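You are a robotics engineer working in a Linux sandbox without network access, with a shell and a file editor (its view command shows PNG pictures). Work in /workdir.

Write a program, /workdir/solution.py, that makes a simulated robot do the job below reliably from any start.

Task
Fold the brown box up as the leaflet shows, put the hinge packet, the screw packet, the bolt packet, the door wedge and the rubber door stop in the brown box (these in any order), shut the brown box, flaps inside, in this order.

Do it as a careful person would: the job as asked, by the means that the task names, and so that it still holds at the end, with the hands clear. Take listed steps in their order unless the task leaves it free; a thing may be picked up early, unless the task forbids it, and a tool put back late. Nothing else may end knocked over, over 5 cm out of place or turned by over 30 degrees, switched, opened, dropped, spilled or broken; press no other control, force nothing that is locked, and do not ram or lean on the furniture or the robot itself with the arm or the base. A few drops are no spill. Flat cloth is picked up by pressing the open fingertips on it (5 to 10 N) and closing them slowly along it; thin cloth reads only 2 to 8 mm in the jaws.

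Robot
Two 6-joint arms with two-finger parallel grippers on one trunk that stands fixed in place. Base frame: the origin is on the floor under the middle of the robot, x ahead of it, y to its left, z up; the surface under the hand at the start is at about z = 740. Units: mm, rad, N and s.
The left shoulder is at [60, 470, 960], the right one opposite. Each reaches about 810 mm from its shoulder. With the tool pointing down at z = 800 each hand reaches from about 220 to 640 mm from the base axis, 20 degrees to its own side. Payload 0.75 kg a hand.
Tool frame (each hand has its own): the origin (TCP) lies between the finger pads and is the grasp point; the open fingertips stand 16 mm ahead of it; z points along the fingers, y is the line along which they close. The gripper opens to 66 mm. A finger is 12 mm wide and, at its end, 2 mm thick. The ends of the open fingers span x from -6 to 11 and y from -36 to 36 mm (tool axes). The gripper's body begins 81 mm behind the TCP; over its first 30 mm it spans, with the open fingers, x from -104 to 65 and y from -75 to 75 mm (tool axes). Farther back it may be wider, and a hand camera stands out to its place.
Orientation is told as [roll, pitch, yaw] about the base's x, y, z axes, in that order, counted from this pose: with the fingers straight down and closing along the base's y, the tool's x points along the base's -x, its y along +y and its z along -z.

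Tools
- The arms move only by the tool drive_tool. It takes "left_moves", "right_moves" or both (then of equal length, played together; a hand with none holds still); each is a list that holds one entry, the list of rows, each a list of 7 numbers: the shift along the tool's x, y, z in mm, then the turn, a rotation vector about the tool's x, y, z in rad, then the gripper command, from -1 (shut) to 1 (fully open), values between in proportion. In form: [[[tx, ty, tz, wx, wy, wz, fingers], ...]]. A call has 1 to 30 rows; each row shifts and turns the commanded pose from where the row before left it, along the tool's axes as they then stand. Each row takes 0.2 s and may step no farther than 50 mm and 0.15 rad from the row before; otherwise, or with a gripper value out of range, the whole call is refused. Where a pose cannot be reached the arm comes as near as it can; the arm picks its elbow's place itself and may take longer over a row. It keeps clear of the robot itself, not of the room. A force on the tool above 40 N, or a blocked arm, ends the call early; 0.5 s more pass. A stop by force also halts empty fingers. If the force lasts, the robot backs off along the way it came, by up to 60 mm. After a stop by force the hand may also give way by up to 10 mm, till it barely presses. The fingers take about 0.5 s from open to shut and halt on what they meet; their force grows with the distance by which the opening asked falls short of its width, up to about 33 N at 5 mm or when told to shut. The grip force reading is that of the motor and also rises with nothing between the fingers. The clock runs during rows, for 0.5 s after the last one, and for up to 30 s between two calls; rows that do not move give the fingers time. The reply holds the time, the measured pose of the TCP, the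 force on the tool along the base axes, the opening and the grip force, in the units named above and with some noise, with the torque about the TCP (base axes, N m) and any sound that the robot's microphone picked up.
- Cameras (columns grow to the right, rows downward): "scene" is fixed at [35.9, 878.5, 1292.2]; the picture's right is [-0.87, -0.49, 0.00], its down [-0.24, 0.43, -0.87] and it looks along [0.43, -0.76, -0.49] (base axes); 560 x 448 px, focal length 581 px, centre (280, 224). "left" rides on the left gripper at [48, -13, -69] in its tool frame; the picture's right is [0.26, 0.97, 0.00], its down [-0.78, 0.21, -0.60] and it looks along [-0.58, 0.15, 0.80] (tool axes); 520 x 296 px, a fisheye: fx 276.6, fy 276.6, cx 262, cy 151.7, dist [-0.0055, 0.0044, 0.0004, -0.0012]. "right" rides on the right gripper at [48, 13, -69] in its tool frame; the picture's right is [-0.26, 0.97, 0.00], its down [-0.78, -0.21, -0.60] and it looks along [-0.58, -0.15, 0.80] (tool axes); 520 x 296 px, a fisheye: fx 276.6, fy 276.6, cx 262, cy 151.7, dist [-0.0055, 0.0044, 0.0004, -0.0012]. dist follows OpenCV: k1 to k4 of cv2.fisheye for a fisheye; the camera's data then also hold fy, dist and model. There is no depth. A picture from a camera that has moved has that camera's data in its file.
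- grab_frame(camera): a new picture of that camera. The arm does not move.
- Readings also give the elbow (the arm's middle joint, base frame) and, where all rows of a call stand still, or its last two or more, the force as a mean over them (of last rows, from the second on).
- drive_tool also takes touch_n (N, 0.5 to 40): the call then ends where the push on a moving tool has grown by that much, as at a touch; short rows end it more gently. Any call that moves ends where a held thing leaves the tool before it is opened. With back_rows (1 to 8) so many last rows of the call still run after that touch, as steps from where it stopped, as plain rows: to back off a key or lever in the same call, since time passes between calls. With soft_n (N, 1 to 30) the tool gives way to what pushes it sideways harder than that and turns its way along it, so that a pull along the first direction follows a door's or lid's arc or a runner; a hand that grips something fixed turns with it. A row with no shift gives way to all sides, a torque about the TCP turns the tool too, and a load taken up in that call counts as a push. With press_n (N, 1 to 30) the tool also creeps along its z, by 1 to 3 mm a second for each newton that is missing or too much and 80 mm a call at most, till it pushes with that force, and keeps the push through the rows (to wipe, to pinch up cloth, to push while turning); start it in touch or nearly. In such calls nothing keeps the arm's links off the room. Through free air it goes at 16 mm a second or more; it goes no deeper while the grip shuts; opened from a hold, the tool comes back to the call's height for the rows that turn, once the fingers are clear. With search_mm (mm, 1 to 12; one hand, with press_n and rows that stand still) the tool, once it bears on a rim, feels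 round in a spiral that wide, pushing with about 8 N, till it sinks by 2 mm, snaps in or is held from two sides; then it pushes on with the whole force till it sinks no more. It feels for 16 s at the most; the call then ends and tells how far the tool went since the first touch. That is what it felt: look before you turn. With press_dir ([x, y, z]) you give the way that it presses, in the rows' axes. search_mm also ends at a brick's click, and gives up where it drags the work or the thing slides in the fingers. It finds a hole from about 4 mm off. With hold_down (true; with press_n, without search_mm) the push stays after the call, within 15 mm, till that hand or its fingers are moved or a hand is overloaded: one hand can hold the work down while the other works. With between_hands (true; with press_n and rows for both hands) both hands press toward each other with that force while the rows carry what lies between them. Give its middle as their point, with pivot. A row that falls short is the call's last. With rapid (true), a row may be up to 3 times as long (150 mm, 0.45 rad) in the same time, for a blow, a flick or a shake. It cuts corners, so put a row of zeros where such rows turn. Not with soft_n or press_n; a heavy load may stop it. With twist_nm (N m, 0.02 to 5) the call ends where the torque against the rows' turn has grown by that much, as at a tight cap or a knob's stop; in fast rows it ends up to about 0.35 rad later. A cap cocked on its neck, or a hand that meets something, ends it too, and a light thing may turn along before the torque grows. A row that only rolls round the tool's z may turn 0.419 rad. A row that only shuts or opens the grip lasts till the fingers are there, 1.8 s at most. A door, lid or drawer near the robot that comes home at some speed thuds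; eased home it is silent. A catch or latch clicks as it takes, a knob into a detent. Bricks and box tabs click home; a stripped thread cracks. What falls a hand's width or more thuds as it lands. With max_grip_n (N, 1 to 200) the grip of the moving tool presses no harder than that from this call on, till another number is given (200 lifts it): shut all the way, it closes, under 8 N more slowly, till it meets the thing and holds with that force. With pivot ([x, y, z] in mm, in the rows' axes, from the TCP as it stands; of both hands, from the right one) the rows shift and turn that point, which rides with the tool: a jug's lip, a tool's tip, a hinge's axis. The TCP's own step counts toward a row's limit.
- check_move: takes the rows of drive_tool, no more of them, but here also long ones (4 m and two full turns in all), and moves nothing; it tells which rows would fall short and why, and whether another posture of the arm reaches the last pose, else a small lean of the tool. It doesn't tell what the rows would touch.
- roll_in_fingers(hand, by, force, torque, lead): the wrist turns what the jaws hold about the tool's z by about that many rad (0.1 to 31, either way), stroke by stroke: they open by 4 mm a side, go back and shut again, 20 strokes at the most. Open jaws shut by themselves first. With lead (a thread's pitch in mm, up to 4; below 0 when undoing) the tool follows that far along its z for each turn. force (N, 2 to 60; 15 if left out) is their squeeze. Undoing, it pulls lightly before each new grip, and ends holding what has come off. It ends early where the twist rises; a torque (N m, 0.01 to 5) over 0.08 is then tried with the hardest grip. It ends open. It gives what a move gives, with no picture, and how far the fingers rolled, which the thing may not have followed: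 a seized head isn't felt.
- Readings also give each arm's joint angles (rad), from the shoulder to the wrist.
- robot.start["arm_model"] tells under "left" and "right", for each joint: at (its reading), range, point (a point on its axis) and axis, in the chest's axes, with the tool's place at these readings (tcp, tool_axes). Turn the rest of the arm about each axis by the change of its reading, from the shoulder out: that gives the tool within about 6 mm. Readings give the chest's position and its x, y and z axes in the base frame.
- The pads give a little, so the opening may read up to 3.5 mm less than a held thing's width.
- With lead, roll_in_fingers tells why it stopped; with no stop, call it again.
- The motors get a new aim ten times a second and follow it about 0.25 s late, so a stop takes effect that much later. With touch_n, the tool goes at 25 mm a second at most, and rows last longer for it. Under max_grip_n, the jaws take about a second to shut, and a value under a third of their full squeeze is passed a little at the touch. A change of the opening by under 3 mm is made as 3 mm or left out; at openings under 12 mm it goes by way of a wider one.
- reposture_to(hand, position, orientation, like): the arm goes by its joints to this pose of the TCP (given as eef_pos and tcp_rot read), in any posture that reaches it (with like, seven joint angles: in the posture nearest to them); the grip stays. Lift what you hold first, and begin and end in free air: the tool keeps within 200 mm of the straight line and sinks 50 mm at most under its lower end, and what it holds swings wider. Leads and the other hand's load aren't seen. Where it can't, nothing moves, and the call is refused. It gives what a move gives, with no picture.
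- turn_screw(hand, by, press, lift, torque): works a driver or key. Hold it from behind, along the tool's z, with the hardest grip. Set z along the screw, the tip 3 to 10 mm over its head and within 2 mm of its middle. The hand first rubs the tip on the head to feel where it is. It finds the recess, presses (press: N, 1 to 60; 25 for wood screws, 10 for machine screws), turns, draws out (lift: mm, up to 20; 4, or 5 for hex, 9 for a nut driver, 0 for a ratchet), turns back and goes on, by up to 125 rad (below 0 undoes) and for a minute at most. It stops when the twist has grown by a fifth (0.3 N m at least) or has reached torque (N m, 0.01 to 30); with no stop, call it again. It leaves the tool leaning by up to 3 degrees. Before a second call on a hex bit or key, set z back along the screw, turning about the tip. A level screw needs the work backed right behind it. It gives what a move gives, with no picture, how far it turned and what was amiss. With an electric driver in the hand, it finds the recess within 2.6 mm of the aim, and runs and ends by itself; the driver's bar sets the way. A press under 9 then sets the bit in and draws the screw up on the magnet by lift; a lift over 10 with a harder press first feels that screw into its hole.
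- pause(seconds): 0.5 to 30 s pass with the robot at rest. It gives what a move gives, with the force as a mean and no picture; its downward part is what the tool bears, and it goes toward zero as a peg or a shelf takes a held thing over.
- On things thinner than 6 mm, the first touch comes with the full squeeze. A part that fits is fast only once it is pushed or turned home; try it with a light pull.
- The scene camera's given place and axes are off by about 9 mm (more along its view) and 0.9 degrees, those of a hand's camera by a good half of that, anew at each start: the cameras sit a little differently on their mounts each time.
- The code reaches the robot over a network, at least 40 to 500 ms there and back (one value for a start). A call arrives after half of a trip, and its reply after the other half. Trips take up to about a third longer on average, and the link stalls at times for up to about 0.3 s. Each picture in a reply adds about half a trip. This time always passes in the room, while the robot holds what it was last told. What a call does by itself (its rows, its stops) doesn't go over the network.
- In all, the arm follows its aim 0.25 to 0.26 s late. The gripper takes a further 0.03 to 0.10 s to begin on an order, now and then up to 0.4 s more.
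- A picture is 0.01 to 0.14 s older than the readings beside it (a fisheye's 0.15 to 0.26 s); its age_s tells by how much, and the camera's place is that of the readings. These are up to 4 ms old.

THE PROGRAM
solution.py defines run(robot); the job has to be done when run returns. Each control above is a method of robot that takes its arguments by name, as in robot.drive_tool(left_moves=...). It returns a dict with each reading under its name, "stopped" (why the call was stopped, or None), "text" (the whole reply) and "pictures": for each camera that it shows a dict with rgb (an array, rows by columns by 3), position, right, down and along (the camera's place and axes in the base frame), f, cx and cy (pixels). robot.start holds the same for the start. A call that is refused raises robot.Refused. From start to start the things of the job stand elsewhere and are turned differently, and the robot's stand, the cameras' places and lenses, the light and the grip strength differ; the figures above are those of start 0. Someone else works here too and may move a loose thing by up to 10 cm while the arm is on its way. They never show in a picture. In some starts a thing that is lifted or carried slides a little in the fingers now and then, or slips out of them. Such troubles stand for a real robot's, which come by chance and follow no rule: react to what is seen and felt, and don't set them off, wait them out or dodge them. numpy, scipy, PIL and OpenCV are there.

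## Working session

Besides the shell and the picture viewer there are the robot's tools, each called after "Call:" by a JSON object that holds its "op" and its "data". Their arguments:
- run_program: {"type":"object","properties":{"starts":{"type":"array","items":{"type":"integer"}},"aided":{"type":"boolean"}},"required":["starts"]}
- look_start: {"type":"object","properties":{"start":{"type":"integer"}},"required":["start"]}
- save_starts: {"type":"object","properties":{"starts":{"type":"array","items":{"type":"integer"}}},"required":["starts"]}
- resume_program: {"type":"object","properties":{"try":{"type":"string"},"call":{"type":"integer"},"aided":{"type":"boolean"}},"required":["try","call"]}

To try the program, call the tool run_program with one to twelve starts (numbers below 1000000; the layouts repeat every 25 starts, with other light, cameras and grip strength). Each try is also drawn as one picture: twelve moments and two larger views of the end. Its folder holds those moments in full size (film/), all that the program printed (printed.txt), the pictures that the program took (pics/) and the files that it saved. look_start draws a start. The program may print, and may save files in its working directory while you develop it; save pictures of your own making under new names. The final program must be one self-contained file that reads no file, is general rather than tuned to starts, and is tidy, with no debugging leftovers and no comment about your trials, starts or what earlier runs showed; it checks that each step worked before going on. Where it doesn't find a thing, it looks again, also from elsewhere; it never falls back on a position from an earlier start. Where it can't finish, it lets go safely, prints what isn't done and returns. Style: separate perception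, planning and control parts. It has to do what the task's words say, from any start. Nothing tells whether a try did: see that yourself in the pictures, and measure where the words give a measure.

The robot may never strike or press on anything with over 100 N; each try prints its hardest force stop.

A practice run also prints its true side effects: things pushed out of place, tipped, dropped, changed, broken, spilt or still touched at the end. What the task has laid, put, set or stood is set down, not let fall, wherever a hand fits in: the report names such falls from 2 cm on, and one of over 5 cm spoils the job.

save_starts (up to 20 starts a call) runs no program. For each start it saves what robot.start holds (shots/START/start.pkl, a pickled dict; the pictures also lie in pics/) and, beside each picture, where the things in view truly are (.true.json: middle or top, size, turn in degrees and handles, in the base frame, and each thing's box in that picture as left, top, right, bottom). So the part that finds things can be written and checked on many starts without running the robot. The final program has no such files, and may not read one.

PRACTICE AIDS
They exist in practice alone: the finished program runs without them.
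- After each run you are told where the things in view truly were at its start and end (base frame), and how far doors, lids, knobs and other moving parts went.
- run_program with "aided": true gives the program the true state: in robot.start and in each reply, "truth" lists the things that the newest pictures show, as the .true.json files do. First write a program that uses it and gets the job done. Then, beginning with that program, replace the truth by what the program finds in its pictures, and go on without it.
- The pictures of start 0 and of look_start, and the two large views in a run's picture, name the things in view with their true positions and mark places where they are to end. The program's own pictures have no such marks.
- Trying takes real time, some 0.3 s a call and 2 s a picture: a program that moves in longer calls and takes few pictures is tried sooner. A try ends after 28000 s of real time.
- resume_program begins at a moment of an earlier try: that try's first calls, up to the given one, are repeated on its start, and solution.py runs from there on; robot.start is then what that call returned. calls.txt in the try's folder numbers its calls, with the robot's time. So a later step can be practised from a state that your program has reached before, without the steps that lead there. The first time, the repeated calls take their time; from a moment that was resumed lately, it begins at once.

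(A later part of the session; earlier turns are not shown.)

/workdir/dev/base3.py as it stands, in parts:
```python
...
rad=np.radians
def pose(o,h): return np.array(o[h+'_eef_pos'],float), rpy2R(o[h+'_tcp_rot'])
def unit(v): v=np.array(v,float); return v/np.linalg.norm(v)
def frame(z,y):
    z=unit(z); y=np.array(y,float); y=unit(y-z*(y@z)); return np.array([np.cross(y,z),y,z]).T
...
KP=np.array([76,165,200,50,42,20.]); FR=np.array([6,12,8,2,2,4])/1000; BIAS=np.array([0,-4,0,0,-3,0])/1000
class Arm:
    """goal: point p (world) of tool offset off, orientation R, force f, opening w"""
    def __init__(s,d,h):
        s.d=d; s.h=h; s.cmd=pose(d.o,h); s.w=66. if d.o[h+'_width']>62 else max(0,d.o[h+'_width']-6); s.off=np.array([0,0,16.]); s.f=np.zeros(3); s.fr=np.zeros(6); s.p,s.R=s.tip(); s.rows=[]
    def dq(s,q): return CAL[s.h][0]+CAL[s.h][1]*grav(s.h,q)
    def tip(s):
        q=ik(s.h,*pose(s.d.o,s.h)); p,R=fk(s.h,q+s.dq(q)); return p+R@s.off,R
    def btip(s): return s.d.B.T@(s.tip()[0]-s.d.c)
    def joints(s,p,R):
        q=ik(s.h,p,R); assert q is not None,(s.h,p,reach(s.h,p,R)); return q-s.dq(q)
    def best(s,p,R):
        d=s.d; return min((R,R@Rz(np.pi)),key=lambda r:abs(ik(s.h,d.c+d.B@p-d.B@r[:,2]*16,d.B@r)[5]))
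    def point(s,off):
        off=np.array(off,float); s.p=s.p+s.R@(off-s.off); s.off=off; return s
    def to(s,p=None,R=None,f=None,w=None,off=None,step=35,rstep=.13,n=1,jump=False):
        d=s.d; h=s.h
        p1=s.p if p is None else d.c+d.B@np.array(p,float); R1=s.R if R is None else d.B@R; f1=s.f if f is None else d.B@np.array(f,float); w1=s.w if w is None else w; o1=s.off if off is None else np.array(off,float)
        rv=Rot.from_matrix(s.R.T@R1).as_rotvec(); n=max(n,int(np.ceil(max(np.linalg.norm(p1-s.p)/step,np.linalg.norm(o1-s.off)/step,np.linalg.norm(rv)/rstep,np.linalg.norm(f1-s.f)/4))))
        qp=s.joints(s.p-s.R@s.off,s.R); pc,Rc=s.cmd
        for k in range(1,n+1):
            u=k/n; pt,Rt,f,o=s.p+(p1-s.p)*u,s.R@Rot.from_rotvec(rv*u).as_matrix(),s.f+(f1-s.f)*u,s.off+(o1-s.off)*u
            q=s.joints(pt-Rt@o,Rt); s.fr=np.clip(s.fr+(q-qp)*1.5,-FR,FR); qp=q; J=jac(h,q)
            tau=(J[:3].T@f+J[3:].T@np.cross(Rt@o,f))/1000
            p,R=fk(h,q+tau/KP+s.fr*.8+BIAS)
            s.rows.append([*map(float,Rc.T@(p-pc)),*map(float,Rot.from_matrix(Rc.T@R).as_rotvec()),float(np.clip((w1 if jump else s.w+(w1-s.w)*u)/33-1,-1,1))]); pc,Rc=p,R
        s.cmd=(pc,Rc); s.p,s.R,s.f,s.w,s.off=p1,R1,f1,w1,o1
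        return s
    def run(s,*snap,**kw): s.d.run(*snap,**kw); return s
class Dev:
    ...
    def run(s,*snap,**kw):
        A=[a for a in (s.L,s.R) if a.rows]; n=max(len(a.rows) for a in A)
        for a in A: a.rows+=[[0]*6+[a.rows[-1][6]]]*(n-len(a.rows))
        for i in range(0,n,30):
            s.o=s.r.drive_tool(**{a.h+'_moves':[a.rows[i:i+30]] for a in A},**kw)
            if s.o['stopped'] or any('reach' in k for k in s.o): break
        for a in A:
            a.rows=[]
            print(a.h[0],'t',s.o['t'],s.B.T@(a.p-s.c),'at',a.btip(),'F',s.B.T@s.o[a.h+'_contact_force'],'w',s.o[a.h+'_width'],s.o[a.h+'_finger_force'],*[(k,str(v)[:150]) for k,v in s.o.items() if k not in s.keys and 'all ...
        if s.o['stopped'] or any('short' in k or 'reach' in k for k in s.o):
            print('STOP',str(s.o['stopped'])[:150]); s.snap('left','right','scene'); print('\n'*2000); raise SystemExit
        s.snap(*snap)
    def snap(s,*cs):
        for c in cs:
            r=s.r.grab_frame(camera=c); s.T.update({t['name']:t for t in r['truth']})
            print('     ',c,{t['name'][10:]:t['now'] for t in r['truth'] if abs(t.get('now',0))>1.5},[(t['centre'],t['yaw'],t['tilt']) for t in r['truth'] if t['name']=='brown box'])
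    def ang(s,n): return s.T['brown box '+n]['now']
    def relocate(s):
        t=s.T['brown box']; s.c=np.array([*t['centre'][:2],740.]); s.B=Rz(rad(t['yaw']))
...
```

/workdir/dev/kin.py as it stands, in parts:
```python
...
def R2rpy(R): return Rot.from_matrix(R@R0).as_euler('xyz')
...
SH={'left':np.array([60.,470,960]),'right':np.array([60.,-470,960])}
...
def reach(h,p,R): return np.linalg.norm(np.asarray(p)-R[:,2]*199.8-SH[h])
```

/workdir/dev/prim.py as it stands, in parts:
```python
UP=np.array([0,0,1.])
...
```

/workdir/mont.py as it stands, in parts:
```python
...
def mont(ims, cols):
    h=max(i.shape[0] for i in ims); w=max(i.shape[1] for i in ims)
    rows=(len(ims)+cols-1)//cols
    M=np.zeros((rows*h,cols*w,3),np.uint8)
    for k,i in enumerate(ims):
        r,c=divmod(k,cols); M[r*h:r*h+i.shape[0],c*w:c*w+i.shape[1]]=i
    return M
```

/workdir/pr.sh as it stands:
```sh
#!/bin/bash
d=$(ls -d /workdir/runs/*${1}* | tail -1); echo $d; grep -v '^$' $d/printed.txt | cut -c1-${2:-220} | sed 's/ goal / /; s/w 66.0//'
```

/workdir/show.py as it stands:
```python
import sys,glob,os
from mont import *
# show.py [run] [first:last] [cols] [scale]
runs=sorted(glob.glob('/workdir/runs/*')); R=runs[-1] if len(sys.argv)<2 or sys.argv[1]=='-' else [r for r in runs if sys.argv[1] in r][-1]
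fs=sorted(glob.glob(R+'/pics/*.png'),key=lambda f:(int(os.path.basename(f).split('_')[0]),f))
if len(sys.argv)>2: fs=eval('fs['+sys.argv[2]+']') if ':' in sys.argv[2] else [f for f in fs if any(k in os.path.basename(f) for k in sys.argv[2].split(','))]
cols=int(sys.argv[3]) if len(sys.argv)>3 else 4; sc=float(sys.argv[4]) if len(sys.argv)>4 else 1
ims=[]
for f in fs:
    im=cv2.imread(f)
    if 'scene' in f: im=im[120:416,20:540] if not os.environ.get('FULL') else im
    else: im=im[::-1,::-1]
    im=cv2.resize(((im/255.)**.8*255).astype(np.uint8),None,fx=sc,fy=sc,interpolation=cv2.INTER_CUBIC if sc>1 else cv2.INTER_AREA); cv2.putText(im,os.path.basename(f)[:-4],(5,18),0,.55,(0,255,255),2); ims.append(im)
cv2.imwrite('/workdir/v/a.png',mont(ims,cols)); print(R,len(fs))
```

View /workdir/runs/021_start12/film.png

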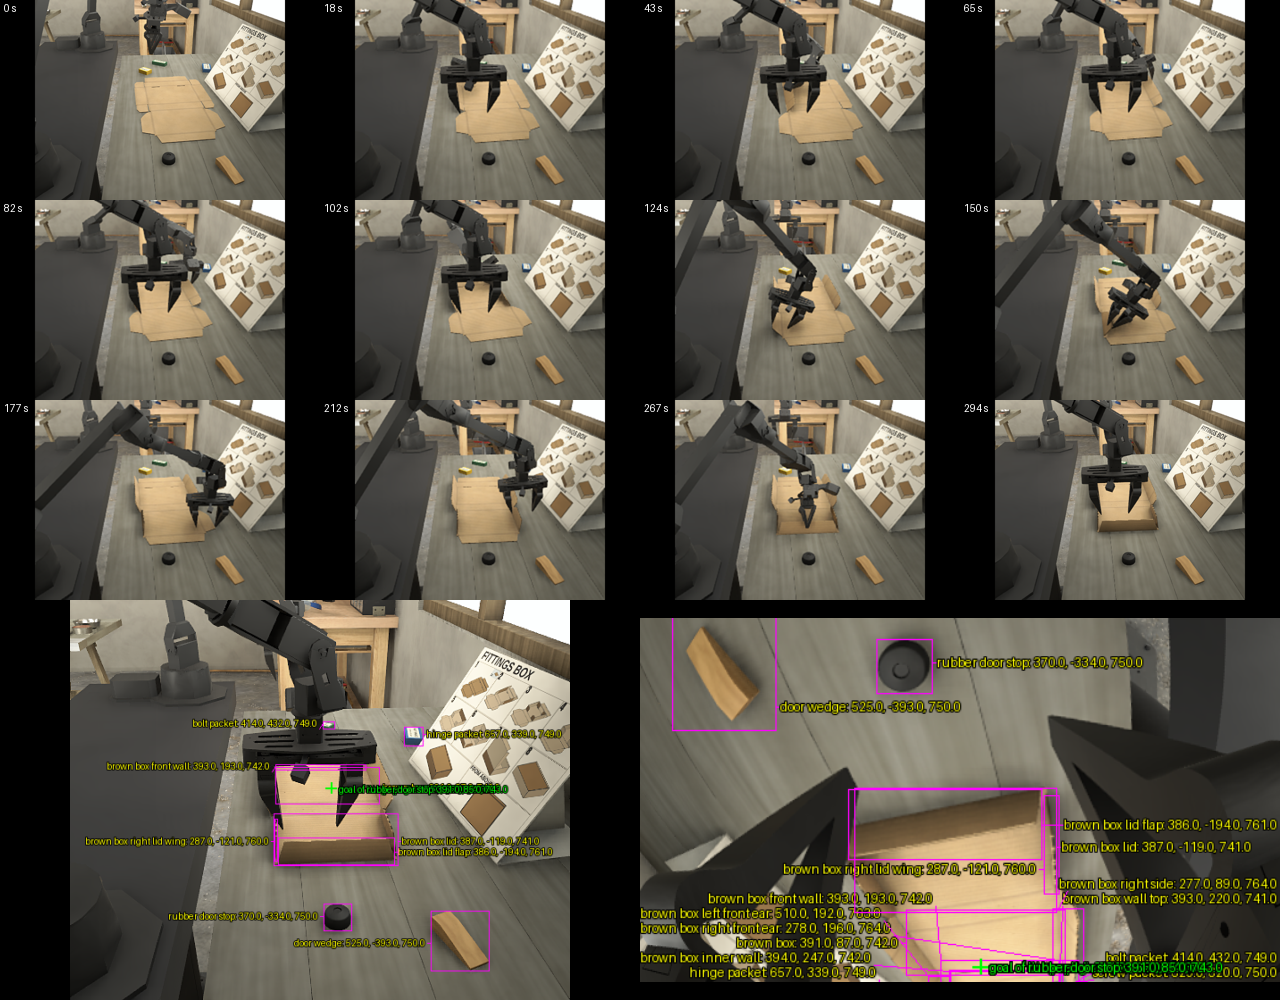

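```bash
cd /workdir; ls v pics | head -60; cat dev/outl.py dev/vis0.py; cat dev/e10.py; grep -n "" runs/021_start12/calls.txt | sed -n 1,75p | cut -c1-110
```

```text
pics:

v:
a.png
m0.png
m1.png
s0.png
OUT=[[(0,-181),(41,-181)],[(44,-184.2),(75.5,-184.2)],[(78.5,-181),(102,-181),(104.6,-137)],[(110.6,-137),(143.8,-137),(153.3,-117),(153.3,-80)],[(154.8,-78),(154.8,78)],[(153.3,80),(153.3,112.3),(143.2,132.4),(120,132.4)],[(122,146),(132,160),(142.3,179.2),(142.3,259.8),(103.2,274.8)],[(97,283),(86,322),(0,322)]]
import numpy as np, cv2, pickle, sys
from kin import *
from scipy.optimize import least_squares
from scipy.ndimage import map_coordinates, gaussian_filter
def campose(c):
    R=np.array([c['right'],c['down'],c['along']],float).T; u,_,v=np.linalg.svd(R); return np.array(c['position'],float),u@v
def proj(c,X):
    if c.get('model')=='fisheye':
        r=np.hypot(X[...,0],X[...,1])+1e-9; th=np.arctan2(r,X[...,2]); k=c['dist']; t2=th*th
        td=th*(1+t2*(k[0]+t2*(k[1]+t2*(k[2]+t2*k[3]))))
        return np.stack([c['cx']+c['f']*td*X[...,0]/r,c['cy']+c['f']*td*X[...,1]/r],-1)
    return np.stack([c['cx']+c['f']*X[...,0]/X[...,2],c['cy']+c['f']*X[...,1]/X[...,2]],-1)
def truebox(things):
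    """box pose from all pivots"""
    loc={'right back ear':(131.2,78.3),'right lid wing':(102,206.3),'lid':(0,129.6),'back wall':(0,81.55),'right side':(106.55,0),'wall top':(0,-129.6),'front wall':(0,-81.55),'inner wall':(0,-136.3),'lid flap':(0,282.7),'left front ear':(-131.2,-78.2),'right front ear':(131.2,-78.2),'left side':(-106.55,0),'left back ear':(-131.2,78.3),'left lid wing':(-102,206.3)}
    A=[];Bp=[]
    for t in things:
        n=t['name'].replace('brown box ','')
        if n in loc: A.append(loc[n]);Bp.append(t['pivot'][:2])
        if t['name']=='brown box': A.append((0,0));Bp.append(t['centre'][:2])
    A=np.array(A);Bp=np.array(Bp);a=A-A.mean(0);b=Bp-Bp.mean(0)
    th=np.arctan2(np.sum(a[:,0]*b[:,1]-a[:,1]*b[:,0]),np.sum(a*b)); R=Rz(th)
    return np.r_[Bp.mean(0)-R[:2,:2]@A.mean(0),740.],R
def rectify(c,p,R,bp,bR,res=0.5,ext=(-180,180,-210,345),z=3.0):
    xs=np.arange(ext[0],ext[1],res); ys=np.arange(ext[3],ext[2],-res); X,Y=np.meshgrid(xs,ys)
    P=np.stack([X,Y,np.full_like(X,z)],-1)@bR.T+bp
    uv=proj(c,(P-p)@R).astype(np.float32)
    return cv2.remap(c['rgb'],uv[...,0],uv[...,1],cv2.INTER_CUBIC)
def run(robot):
    d=Dev(robot,(431.3,67.2),-177.77); a=d.L; b=d.R
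    pinch(d,a,[106.55,-30,0],[1,0,0],48.2,0,24,snaps=1); d.relocate()
    a.to([130,-50,120]).run()
    Rr=frame(d.B.T@[.3,.45,-1],d.B.T@[-1,.6,0])
    b.to([20,65,60],Rr,w=0).to([20,65,20]).to([20,65,7],step=4).to(f=[0,0,-15]).run()
    R=a.best([150,-40,20],frame([-.1,0.25,-1],[1,0,0])); sg=np.sign(R[0,1])
    def P(th):
        t=rad(th); u=np.array([np.cos(t),0,np.sin(t)]); n=np.array([np.sin(t),0,-np.cos(t)]); H=np.array([106.55,-40,1.4])
        if th<90: e=H+48.2*u+1.4*n; s=min(11,e[2]-1); return e+[-.1*s,0,-s]
        return H+37*u+(1.4+2*np.sin(t-np.pi/2))*n
    def F(th): t=rad(th); return -np.array([np.cos(t),0,np.sin(t)])*np.interp(th,[0,30,60],[9,7,0])+np.array([-np.sin(t),0,np.cos(t)])*np.interp(th,[10,30,170],[0,2,5])
    a.point([0,33*sg,16]).to([165,-40,80],R).to([162,-40,3],step=10).to(P(13),step=4).to(f=F(13)).run('left')
    cur=15
    for pk in (60,90,110,130,150,170):
        for th in np.arange(cur,pk+1,5): a.to(P(th),f=F(th),step=8)
        a.to(n=3).run('left'); print('    mean',d.B.T@d.o['left_mean force'],d.B.T@d.o['right_mean force'])
        if d.o['stopped'] or d.ang('right side')<40: break
        cur=max(5,int((d.ang('right side')-12)*.6-5)//5*5)
        for th in np.arange(pk,cur-1,-5): a.to(P(th),f=[0,0,0],step=8)
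        a.to(P(cur)+[8,0,0]).to(n=3).run('left'); print('    mean',d.B.T@d.o['left_mean force'],d.B.T@d.o['right_mean force'])
        a.to(P(cur),f=F(cur))
    a.to([150,-40,100]).run('left','scene')
    print('\n'*2000)
1:1 5.2 s drive_tool
2:2 8.1 s drive_tool
3:3 8.3 s grab_frame
4:4 10.7 s drive_tool
5:5 13.8 s drive_tool
6:6 15.2 s drive_tool
7:7 17.9 s drive_tool
8:8 20.2 s drive_tool
9:9 20.4 s grab_frame
10:10 23.0 s drive_tool
11:11 24.4 s drive_tool
12:12 28.3 s drive_tool
13:13 30.8 s drive_tool
14:14 31.0 s grab_frame
15:15 33.6 s drive_tool
16:16 35.0 s drive_tool
17:17 38.2 s drive_tool
18:18 42.8 s drive_tool
19:19 47.1 s drive_tool
20:20 47.3 s grab_frame
21:21 51.5 s drive_tool
22:22 55.2 s drive_tool
23:23 55.4 s grab_frame
24:24 57.8 s drive_tool
25:25 61.2 s drive_tool
26:26 62.6 s drive_tool
27:27 65.0 s drive_tool
28:28 65.2 s grab_frame
29:29 67.6 s drive_tool
30:30 67.8 s grab_frame
31:31 70.3 s drive_tool
32:32 71.9 s drive_tool
33:33 76.1 s drive_tool
34:34 76.3 s grab_frame
35:35 78.9 s drive_tool
36:36 79.1 s grab_frame
37:37 81.7 s drive_tool
38:38 83.1 s drive_tool
39:39 87.6 s drive_tool
40:40 87.8 s grab_frame
41:41 90.4 s drive_tool
42:42 90.5 s grab_frame
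43:43 93.1 s drive_tool
44:44 94.5 s drive_tool
45:45 96.0 s drive_tool
46:46 96.2 s grab_frame
47:47 102.0 s drive_tool
48:48 102.2 s grab_frame
49:49 106.7 s drive_tool
50:50 106.8 s grab_frame
51:51 111.1 s drive_tool
52:52 114.7 s drive_tool
53:53 114.8 s grab_frame
54:54 117.0 s drive_tool
55:55 117.2 s grab_frame
56:56 117.5 s grab_frame
57:57 120.7 s drive_tool
58:58 121.7 s drive_tool
59:59 124.2 s drive_tool
60:60 124.4 s grab_frame
61:61 126.8 s drive_tool
62:62 127.0 s grab_frame
63:63 129.7 s drive_tool
64:64 130.6 s drive_tool
65:65 134.5 s drive_tool
66:66 134.7 s grab_frame
67:67 137.3 s drive_tool
68:68 137.5 s grab_frame
69:69 140.1 s drive_tool
70:70 141.8 s drive_tool
71:71 142.9 s drive_tool
72:72 143.0 s grab_frame
73:73 149.5 s drive_tool
74:74 149.7 s grab_frame
75:75 154.1 s drive_tool
```

View /workdir/dev/tex.png

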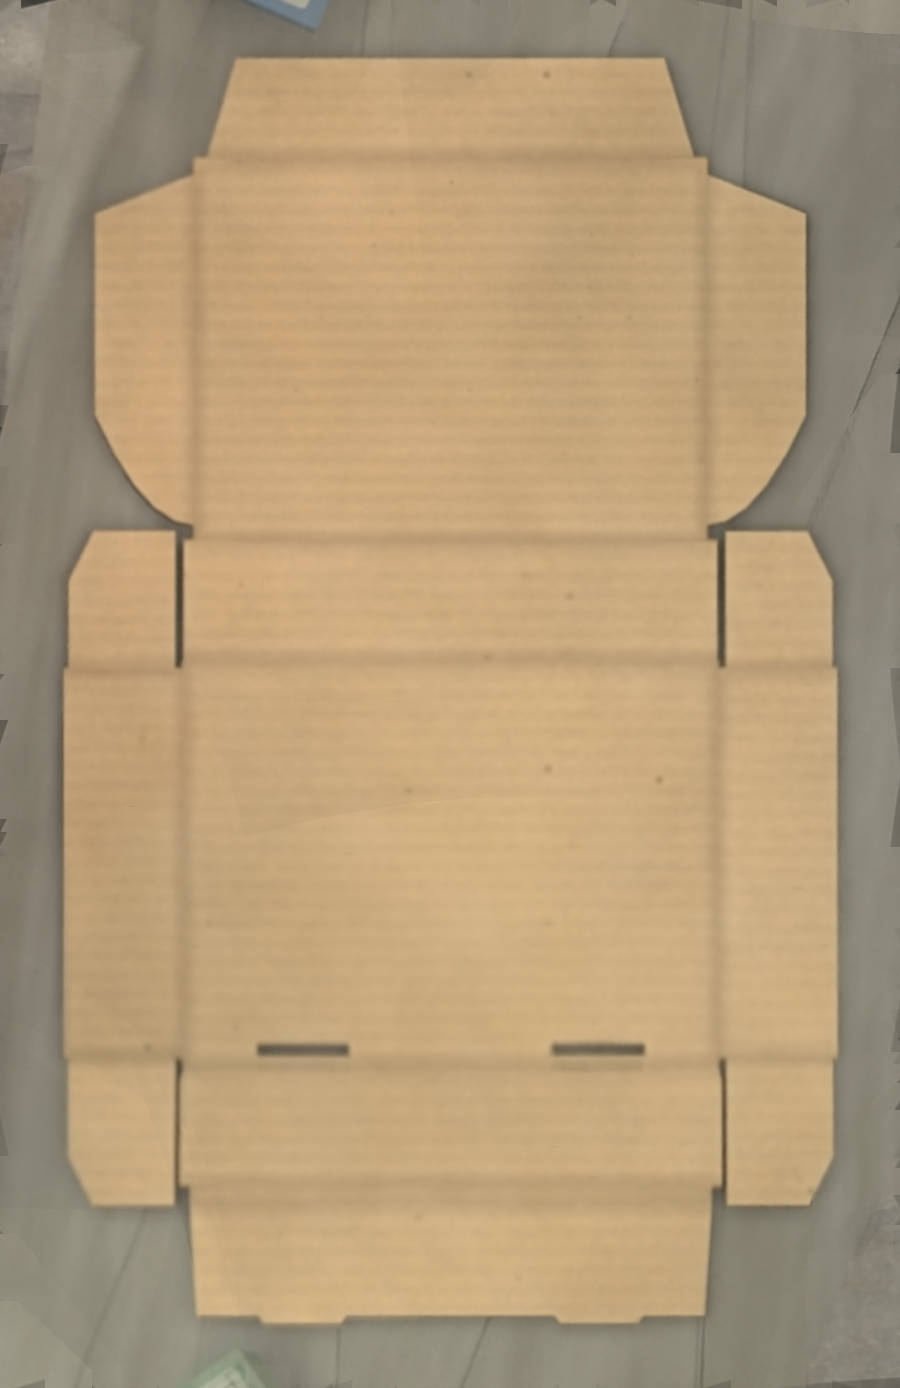

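```bash
cd /workdir; ls runs/021_start12/film runs/020_start12/film; tail -3 runs/021_start12/calls.txt; cat mont.py; python3 -c "
import cv2,glob
from mont import *
fs=sorted(glob.glob('runs/021_start12/film/*'))
ims=[cv2.imread(f) for f in fs]; print([i.shape for i in ims])
ims=[cv2.resize(((ims[i]/255.)**.6*255).astype('uint8')[:int(ims[i].shape[0]*.8),int(ims[i].shape[1]*.15):int(ims[i].shape[1]*.9)],None,fx=1.3,fy=1.3,interpolation=cv2.INTER_CUBIC) for i in (3,7,9,10)]
cv2.imwrite('v/a.png',mont(ims,2))
"
```

```text
runs/020_start12/film:
00_0s.png
01_5s.png
02_11s.png
03_18s.png
04_23s.png
05_29s.png
06_48s.png
07_57s.png
08_64s.png
09_72s.png
10_75s.png
11_75s.png

runs/021_start12/film:
00_0s.png
01_18s.png
02_43s.png
03_65s.png
04_82s.png
05_102s.png
06_124s.png
07_150s.png
08_177s.png
09_212s.png
10_267s.png
11_294s.png
137 289.8 s grab_frame
138 293.2 s drive_tool
139 293.3 s grab_frame
import cv2, numpy as np, pickle,sys
def mont(ims, cols):
    h=max(i.shape[0] for i in ims); w=max(i.shape[1] for i in ims)
    rows=(len(ims)+cols-1)//cols
    M=np.zeros((rows*h,cols*w,3),np.uint8)
    for k,i in enumerate(ims):
        r,c=divmod(k,cols); M[r*h:r*h+i.shape[0],c*w:c*w+i.shape[1]]=i
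    return M
[(400, 640, 3), (400, 640, 3), (400, 640, 3), (400, 640, 3), (400, 640, 3), (400, 640, 3), (400, 640, 3), (400, 640, 3), (400, 640, 3), (400, 640, 3), (400, 640, 3), (400, 640, 3)]
```

View /workdir/v/a.png

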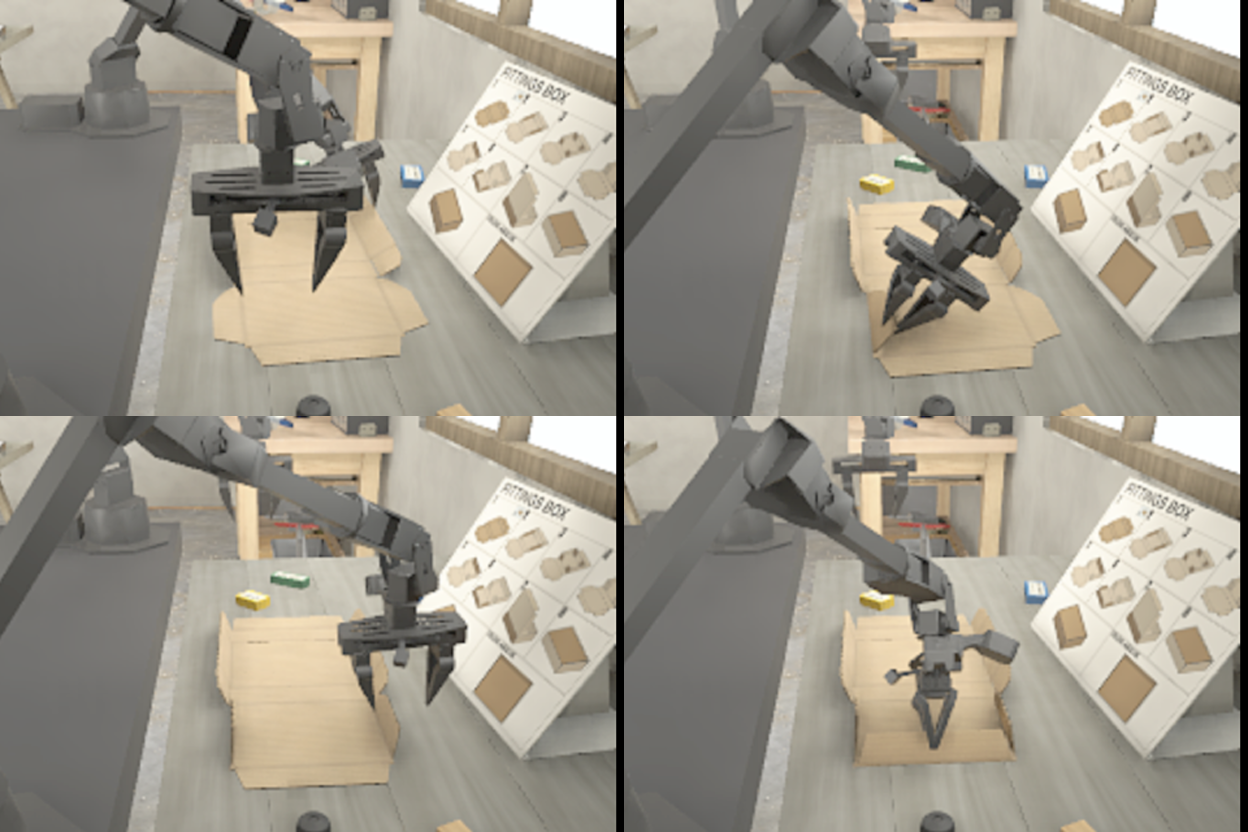

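```bash
cd /workdir; cat > dev/p2.py <<'E'
def sync(d):
    for a in (d.L,d.R):
        p,R=pose(d.o,a.h); p=p+[0,0,3]
        d.o=d.r.reposture_to(hand=a.h,position=list(map(float,p)),orientation=list(map(float,R2rpy(R))),like=d.o[a.h+'_joint angles'])
        a.cmd=(p,R); a.p,a.R=a.tip()
def lean(a,ps,y,z0=-UP,lim=580):
    """tool direction near z0 leaning toward the shoulder as needed (box frame)"""
    d=a.d; v=d.B.T@(d.c+d.B@ps[0]-SH[a.h]); v[2]=0; v=unit(v)
    for t in np.arange(0,1.2,.04):
        R=frame(unit(z0)+t*v,y)
        if all(reach(a.h,d.c+d.B@(p-R[:,2]*16),d.B@R)<lim for p in ps): return a.best(ps[0],R)
    raise ValueError('reach')
def hold(a,p,z0,y=(1,0,0),F=17,w=66):
    p=np.array([*p,2.5]); R=lean(a,[p,p+UP*90],y,z0)
    a.point([0,0,16]).to(p+UP*90,R,w=w,f=[0,0,0]).to(p+UP*14).to(p+UP*1.,step=4).to(f=[0,0,-F])
    return p
def unhold(a,p): a.to(f=[0,0,0]).to(p+UP*8).to(p+UP*100)
def ear(d,a,sx,sy,peak=160,dbg=True):
    sn='right' if sx>0 else 'left'; th=rad(d.ang(sn+' side')); r=36
    def P(e,th,rr=r):
        u=np.array([sx*np.cos(th),0,np.sin(th)]); n=np.array([-sx*np.sin(th),0,np.cos(th)]); Y=np.array([0,sy,0.])
        e=rad(e); dr=Y*np.cos(e)+n*np.sin(e); nn=-Y*np.sin(e)+n*np.cos(e)
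        return np.array([sx*106.55,sy*78.2,1.4])+46.7*u+rr*dr-nn*7-UP*15
    es=np.arange(-20,peak+1,10); T=lambda e:th+rad(np.interp(e,[0,30,90,150],[0,8,0,-12]))
    ps=[P(e,T(e)) for e in es]; R=lean(a,ps+[ps[0]+UP*50,ps[-1]+UP*50],[1,0,0])
    a.point([0,0,16]).to(ps[0]+UP*70,R,w=0,f=[0,0,0]).to(ps[0],step=15).run()
    for e,p in zip(es,ps):
        a.to(p)
        if dbg and e in (40,90,130): a.run('scene')
    a.to(n=2).run('scene')
    for p in ps[::-1][1:9]: a.to(p)
    a.to(p+UP*70).run('scene')
E
cat > dev/e13.py <<'E'
def run(robot):
    d=Dev(robot,(391,87),179); a=d.L; b=d.R; sync(d); d.snap('scene')
    d.T.setdefault('brown box left side',{'now':65})
    p=hold(b,(0,105),[0,-.3,-1]); d.run()
    ear(d,a,1,-1); ear(d,a,-1,-1)
    unhold(b,p); d.run('scene'); d.relocate()
    b.to([0,200,130]); d.run()
    p=hold(a,(0,-105),[0,.3,-1]); d.run()
    ear(d,b,1,1); ear(d,b,-1,1)
    unhold(a,p); a.to([0,-200,130],w=66); b.to([0,200,130],w=66); d.run('scene','left','right')
    print('\n'*2000)
E
cat dev/kin.py dev/base3.py dev/prim.py dev/p2.py dev/e13.py > solution.py
```

```text
(no output)
```

Call:
{"op": "resume_program", "data": {"try": "021_start12", "call": 139, "aided": true}}

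```text
start 12: the program ran to its end; ended at 302 s after 7 calls; force stops 1, the hardest at 40 N; side effects: kit box back is still touched; picture: runs/022_start12/film.png
truly, at the start (base frame, mm): brown box middle [431.0, 67.0, 741.0], turned -178.0 degrees; hinge packet middle [657.0, 339.0, 749.0], turned -101.0 degrees; brown box inside top [431.0, 65.0, 743.0], turned -178.0 degrees; screw packet middle [329.0, 320.0, 750.0], turned 136.0 degrees; bolt packet middle [414.0, 432.0, 749.0], turned 146.0 degrees; door wedge middle [525.0, -393.0, 750.0], turned -71.0 degrees; rubber door stop middle [370.0, -334.0, 750.0], turned -156.0 degrees; brown box right back ear middle [305.0, -43.0, 741.0], turned to 0.0 degrees (shut 90.0, open 0.0); brown box right lid wing middle [319.0, -147.0, 741.0], turned to 0.0 degrees (shut 90.0, open 0.0); brown box back wall middle [436.0, -38.0, 741.0], turned to -0.0 degrees (shut 90.0, open 0.0); brown box wall top middle [426.0, 200.0, 741.0], turned to -0.0 degrees (shut 90.0, open 0.0); brown box front wall middle [427.0, 173.0, 741.0], turned to -0.0 degrees (shut 90.0, open 0.0); brown box inner wall middle [425.0, 227.0, 741.0], turned to -0.0 degrees (shut 90.0, open 0.0); brown box lid middle [439.0, -139.0, 741.0], turned to 0.0 degrees (shut 90.0, open 0.0); brown box right front ear middle [297.0, 169.0, 741.0], turned to -0.0 degrees (shut 90.0, open 0.0); brown box right side middle [301.0, 62.0, 741.0], turned to 0.0 degrees (shut 90.0, open 0.0)
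truly, at the end (base frame, mm): brown box middle [394.0, 91.0, 741.0], turned 179.0 degrees; hinge packet middle [657.0, 339.0, 749.0], turned -101.0 degrees; brown box inside top [394.0, 89.0, 743.0], turned 179.0 degrees; screw packet middle [329.0, 320.0, 750.0], turned 136.0 degrees; bolt packet middle [414.0, 432.0, 749.0], turned 146.0 degrees; door wedge middle [525.0, -393.0, 750.0], turned -71.0 degrees; rubber door stop middle [370.0, -334.0, 750.0], turned -156.0 degrees; brown box back wall middle [392.0, -15.0, 741.0], turned to -0.0 degrees (shut 90.0, open 0.0); brown box lid middle [390.0, -115.0, 741.0], turned to 0.0 degrees (shut 90.0, open 0.0); brown box right back ear middle [277.0, -12.0, 764.0], turned to -1.0 degrees (shut 90.0, open 0.0); brown box left back ear middle [509.0, -16.0, 763.0], turned to 0.2 degrees (shut 90.0, open 0.0); brown box right lid wing middle [290.0, -117.0, 760.0], turned to 95.7 degrees (shut 90.0, open 0.0); brown box left lid wing middle [490.0, -120.0, 760.0], turned to 97.5 degrees (shut 90.0, open 0.0); brown box right side middle [280.0, 93.0, 764.0], turned to 71.2 degrees (shut 90.0, open 0.0); brown box lid flap middle [389.0, -190.0, 761.0], turned to 95.7 degrees (shut 90.0, open 0.0); brown box left side middle [511.0, 89.0, 763.0], turned to 64.0 degrees (shut 90.0, open 0.0)
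truly, parts that move: brown box right back ear turns from 90 (shut) to 0 (open) degrees: 0 at the start, -1.3 to 0.2 on the way, -1 at the end; brown box right lid wing turns from 90 (shut) to 0 (open) degrees: 0 at the start, 0 to 169.4 on the way, 95.7 at the end; brown box back wall turns from 90 (shut) to 0 (open) degrees: -0 at the start, -0.1 to 0.1 on the way, -0 at the end; brown box wall top turns from 90 (shut) to 0 (open) degrees: -0 at the start, -0 to -0 on the way, 0 at the end; brown box front wall turns from 90 (shut) to 0 (open) degrees: -0 at the start, -0 to 0.3 on the way, -0 at the end; brown box inner wall turns from 90 (shut) to 0 (open) degrees: -0 at the start, -0 to -0 on the way, 0 at the end; brown box lid turns from 90 (shut) to 0 (open) degrees: 0 at the start, -0.1 to 0.1 on the way, 0 at the end; brown box right front ear turns from 90 (shut) to 0 (open) degrees: -0 at the start, -1.3 to 0.2 on the way, -1 at the end
 the stop); the commanded pose is now the m
      left {'right lid wing': 95.7, 'left lid wing': 97.5, 'right side': 71.2, 'lid flap': 95.7, 'left side': 64.0} [([394.0, 91.0, 741.0], 179.0, 0)]
      right {'right lid wing': 95.7, 'left lid wing': 97.5, 'right side': 71.2, 'lid flap': 95.7, 'left side': 64.0} [([394.0, 91.0, 741.0], 179.0, 0)]
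      scene {'right lid wing': 95.7, 'left lid wing': 97.5, 'right side': 71.2, 'lid flap': 95.7, 'left side': 64.0} [([394.0, 91.0, 741.0], 179.0, 0)]
```

```bash
cd /workdir; ./pr.sh 022 400; cat runs/022_start12/calls.txt | tail -9; python3 show.py - 0: 3 1
```

```text
/workdir/runs/022_start12
      scene {'lid flap': 95.7, 'right lid wing': 95.7, 'right side': 71.2} [([391.0, 87.0, 742.0], 179.0, 0)]
r t 300.9 [  0.  105.    3.5] at [  1.5 106.    8. ] F [-2.2 -3.1  2.6] w 65.5 0.1 ('stopped in row 22 (right hand)', 'the force on the tool passed its limit at 40 N (the readings are from after the stop); the commanded pose is now the measured one')
STOP stopped in row 22 (right hand): the force on the tool passed its limit at 40 N (the readings are from after the stop); the commanded pose is now the m
      left {'right lid wing': 95.7, 'left lid wing': 97.5, 'right side': 71.2, 'lid flap': 95.7, 'left side': 64.0} [([394.0, 91.0, 741.0], 179.0, 0)]
      right {'right lid wing': 95.7, 'left lid wing': 97.5, 'right side': 71.2, 'lid flap': 95.7, 'left side': 64.0} [([394.0, 91.0, 741.0], 179.0, 0)]
      scene {'right lid wing': 95.7, 'left lid wing': 97.5, 'right side': 71.2, 'lid flap': 95.7, 'left side': 64.0} [([394.0, 91.0, 741.0], 179.0, 0)]
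138 293.2 s drive_tool
139 293.3 s grab_frame
140 294.4 s reposture_to
141 295.3 s reposture_to
142 295.4 s grab_frame
143 300.9 s drive_tool
144 301.1 s grab_frame
145 301.3 s grab_frame
146 301.6 s grab_frame
/workdir/runs/022_start12 5
```

View /workdir/v/a.png

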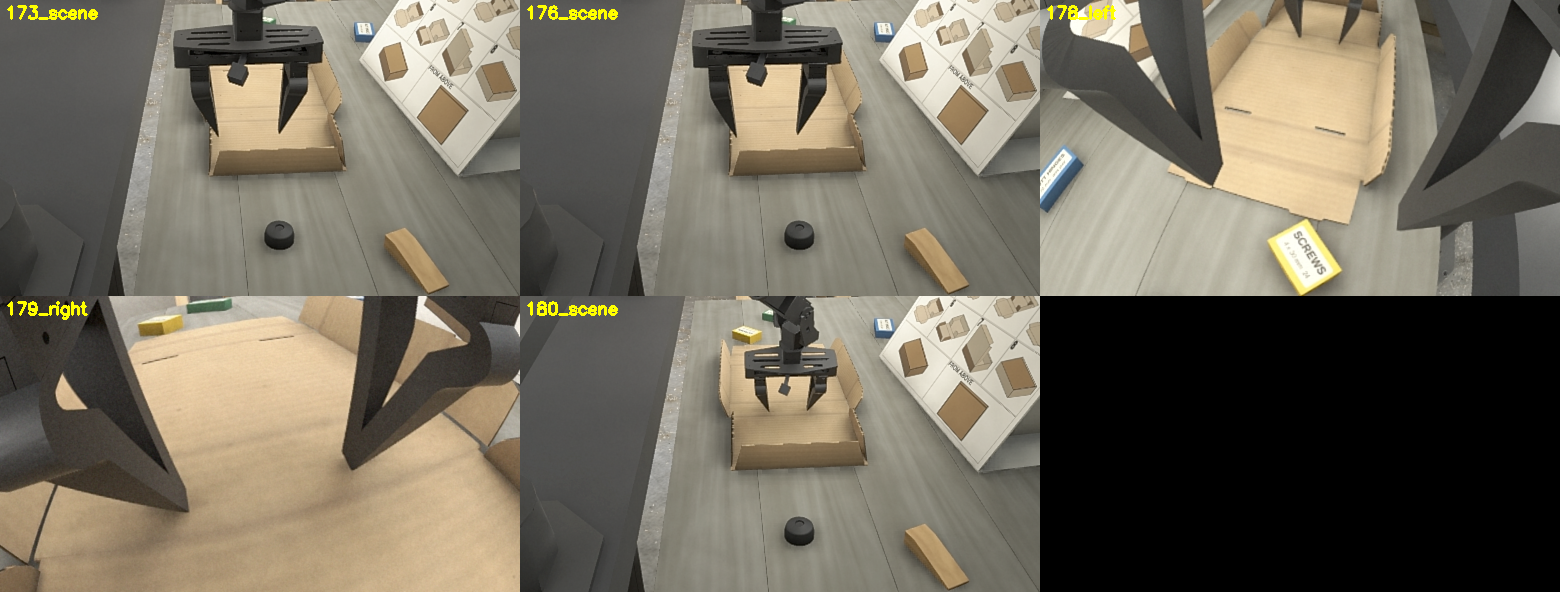

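```bash
cd /workdir; python3 - <<'E'
s=open('dev/base3.py').read()
s=s.replace("        for a in A:\n            a.rows=[]\n","        for a in A:\n            a.rows=[]; LOG.append((a.h,a.cmd,{k:v for k,v in s.o.items() if k.startswith(a.h)},kw,s.o['stopped'])); pickle.dump(LOG,open('log.pkl','wb'))\n")
s=s.replace("class Arm:","LOG=[]\nclass Arm:")
open('dev/base3.py','w').write(s)
s=open('dev/p2.py').read()
s=s.replace("""def sync(d):
    for a in (d.L,d.R):""","""def sync(d,*A):
    for a in A or (d.L,d.R):""")
i=s.index('def hold'); j=s.index('def ear')
s=s[:i]+'''def hold(a,p,z0,y=(1,0,0),F=12,w=66):
    p=np.array([*p,2.5]); R=lean(a,[p,p+UP*90],y,z0)
    a.point([0,0,16]).to(p+UP*90,R,w=w,f=[0,0,0]).to(p+UP*14).to(p+UP*1.,step=4).run()
    a.rows=[[0]*6+[w/33-1]]*10; a.run(press_n=F,hold_down=True,press_dir=list(map(float,a.cmd[1].T@-UP)))
    return p
def unhold(a,p): a.to(p+UP*30,step=6).to(p+UP*110).run(); sync(a.d,a)
'''+s[j:]
open('dev/p2.py','w').write(s)
E
cat > dev/e13.py <<'E'
def run(robot):
    d=Dev(robot,(391,87),179); a=d.L; b=d.R; sync(d); d.snap('scene')
    d.T.setdefault('brown box left side',{'now':65})
    p=np.array([0,105,2.5]); R=lean(b,[p,p+UP*90],[1,0,0],[0,-.3,-1])
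    b.point([0,0,16]).to(p+UP*90,R).to(p+UP*14).to(p+UP*1.,step=4).run()
    for f in ([0,0,-3],[0,0,-6],[0,0,-9],[3,0,-9],[0,3,-9],[-3,0,-9],[0,-3,-9],[0,0,-6],[0,0,0]): b.to(f=f).to(n=4).run(); print(f,d.B.T@d.o['right_mean force'])
    p=hold(b,(0,105),[0,-.3,-1]); print(d.o['text'])
    ear(d,a,1,-1); ear(d,a,-1,-1)
    unhold(b,p); d.snap('scene'); d.relocate()
    b.to([0,200,130]); d.run()
    p=hold(a,(0,-105),[0,.3,-1])
    ear(d,b,1,1); ear(d,b,-1,1)
    unhold(a,p); a.to([0,-200,130],w=66); b.to([0,200,130],w=66); d.run('scene','left','right')
    print('\n'*2000)
E
cat dev/kin.py dev/base3.py dev/prim.py dev/p2.py dev/e13.py > solution.py
```

```text
(no output)
```

Call:
{"op": "resume_program", "data": {"try": "021_start12", "call": 139, "aided": true}}

```text
start 12: the program ran to its end; ended at 394 s after 71 calls; force stops 0; side effects: none; picture: runs/023_start12/film.png
truly, at the start (base frame, mm): brown box middle [431.0, 67.0, 741.0], turned -178.0 degrees; hinge packet middle [657.0, 339.0, 749.0], turned -101.0 degrees; brown box inside top [431.0, 65.0, 743.0], turned -178.0 degrees; screw packet middle [329.0, 320.0, 750.0], turned 136.0 degrees; bolt packet middle [414.0, 432.0, 749.0], turned 146.0 degrees; door wedge middle [525.0, -393.0, 750.0], turned -71.0 degrees; rubber door stop middle [370.0, -334.0, 750.0], turned -156.0 degrees; brown box right back ear middle [305.0, -43.0, 741.0], turned to 0.0 degrees (shut 90.0, open 0.0); brown box right lid wing middle [319.0, -147.0, 741.0], turned to 0.0 degrees (shut 90.0, open 0.0); brown box back wall middle [436.0, -38.0, 741.0], turned to -0.0 degrees (shut 90.0, open 0.0); brown box wall top middle [426.0, 200.0, 741.0], turned to -0.0 degrees (shut 90.0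, open 0.0); brown box front wall middle [427.0, 173.0, 741.0], turned to -0.0 degrees (shut 90.0, open 0.0); brown box inner wall middle [425.0, 227.0, 741.0], turned to -0.0 degrees (shut 90.0, open 0.0); brown box lid middle [439.0, -139.0, 741.0], turned to 0.0 degrees (shut 90.0, open 0.0); brown box right front ear middle [297.0, 169.0, 741.0], turned to -0.0 degrees (shut 90.0, open 0.0); brown box right side middle [301.0, 62.0, 741.0], turned to 0.0 degrees (shut 90.0, open 0.0)
truly, at the end (base frame, mm): brown box middle [382.0, 98.0, 742.0], turned 176.0 degrees; hinge packet middle [657.0, 339.0, 749.0], turned -101.0 degrees; brown box inside top [382.0, 96.0, 743.0], turned 176.0 degrees; screw packet middle [329.0, 320.0, 750.0], turned 136.0 degrees; bolt packet middle [414.0, 432.0, 749.0], turned 146.0 degrees; door wedge middle [525.0, -393.0, 750.0], turned -71.0 degrees; rubber door stop middle [370.0, -334.0, 750.0], turned -156.0 degrees; brown box lid middle [367.0, -108.0, 741.0], turned to 0.0 degrees (shut 90.0, open 0.0); brown box lid flap middle [362.0, -182.0, 761.0], turned to 95.6 degrees (shut 90.0, open 0.0); brown box left lid wing middle [466.0, -118.0, 760.0], turned to 97.4 degrees (shut 90.0, open 0.0); brown box inner wall middle [393.0, 257.0, 742.0], turned to 1.0 degrees (shut 90.0, open 0.0); brown box wall top middle [391.0, 230.0, 742.0], turned to 0.6 degrees (shut 90.0, open 0.0); brown box right lid wing middle [267.0, -104.0, 760.0], turned to 95.6 degrees (shut 90.0, open 0.0); brown box back wall middle [374.0, -8.0, 742.0], turned to 0.0 degrees (shut 90.0, open 0.0); brown box front wall middle [389.0, 203.0, 742.0], turned to -0.0 degrees (shut 90.0, open 0.0); brown box left back ear middle [490.0, -16.0,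 763.0], turned to 0.8 degrees (shut 90.0, open 0.0)
truly, parts that move: brown box right back ear turns from 90 (shut) to 0 (open) degrees: 0 at the start, -1 to 172 on the way, 92 at the end; brown box right lid wing turns from 90 (shut) to 0 (open) degrees: 0 at the start, 0 to 95.7 on the way, 95.6 at the end; brown box back wall turns from 90 (shut) to 0 (open) degrees: -0 at the start, -1.1 to 0.1 on the way, 0 at the end; brown box wall top turns from 90 (shut) to 0 (open) degrees: -0 at the start, -0 to 0.6 on the way, 0.6 at the end; brown box front wall turns from 90 (shut) to 0 (open) degrees: -0 at the start, -0.4 to 0.2 on the way, -0 at the end; brown box inner wall turns from 90 (shut) to 0 (open) degrees: -0 at the start, -0 to 1.2 on the way, 1 at the end; brown box lid turns from 90 (shut) to 0 (open) degrees: 0 at the start, 0 to 0.1 on the way, 0 at the end; brown box right front ear turns from 90 (shut) to 0 (open) degrees: -0 at the start, -1 to 13.5 on the way, 1.3 at the end
92.9 [   0. -200.  130.] at [   4.3 -204.7  124. ] F [-4.5  2.5 -2.2] w 65.5 0.1
r t 392.9 [ -0. 200. 130.] at [  0.4 203.5 119. ] F [-4.4 -5.7 -2.1] w 65.5 0.1
      scene {'lid flap': 95.6, 'left lid wing': 97.4, 'right lid wing': 95.6} [([382.0, 98.0, 742.0], 176.0, 0)]
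      left {'lid flap': 95.6, 'left lid wing': 97.4, 'right lid wing': 95.6} [([382.0, 98.0, 742.0], 176.0, 0)]
      right {'lid flap': 95.6, 'left lid wing': 97.4, 'right lid wing': 95.6} [([382.0, 98.0, 742.0], 176.0, 0)]
```

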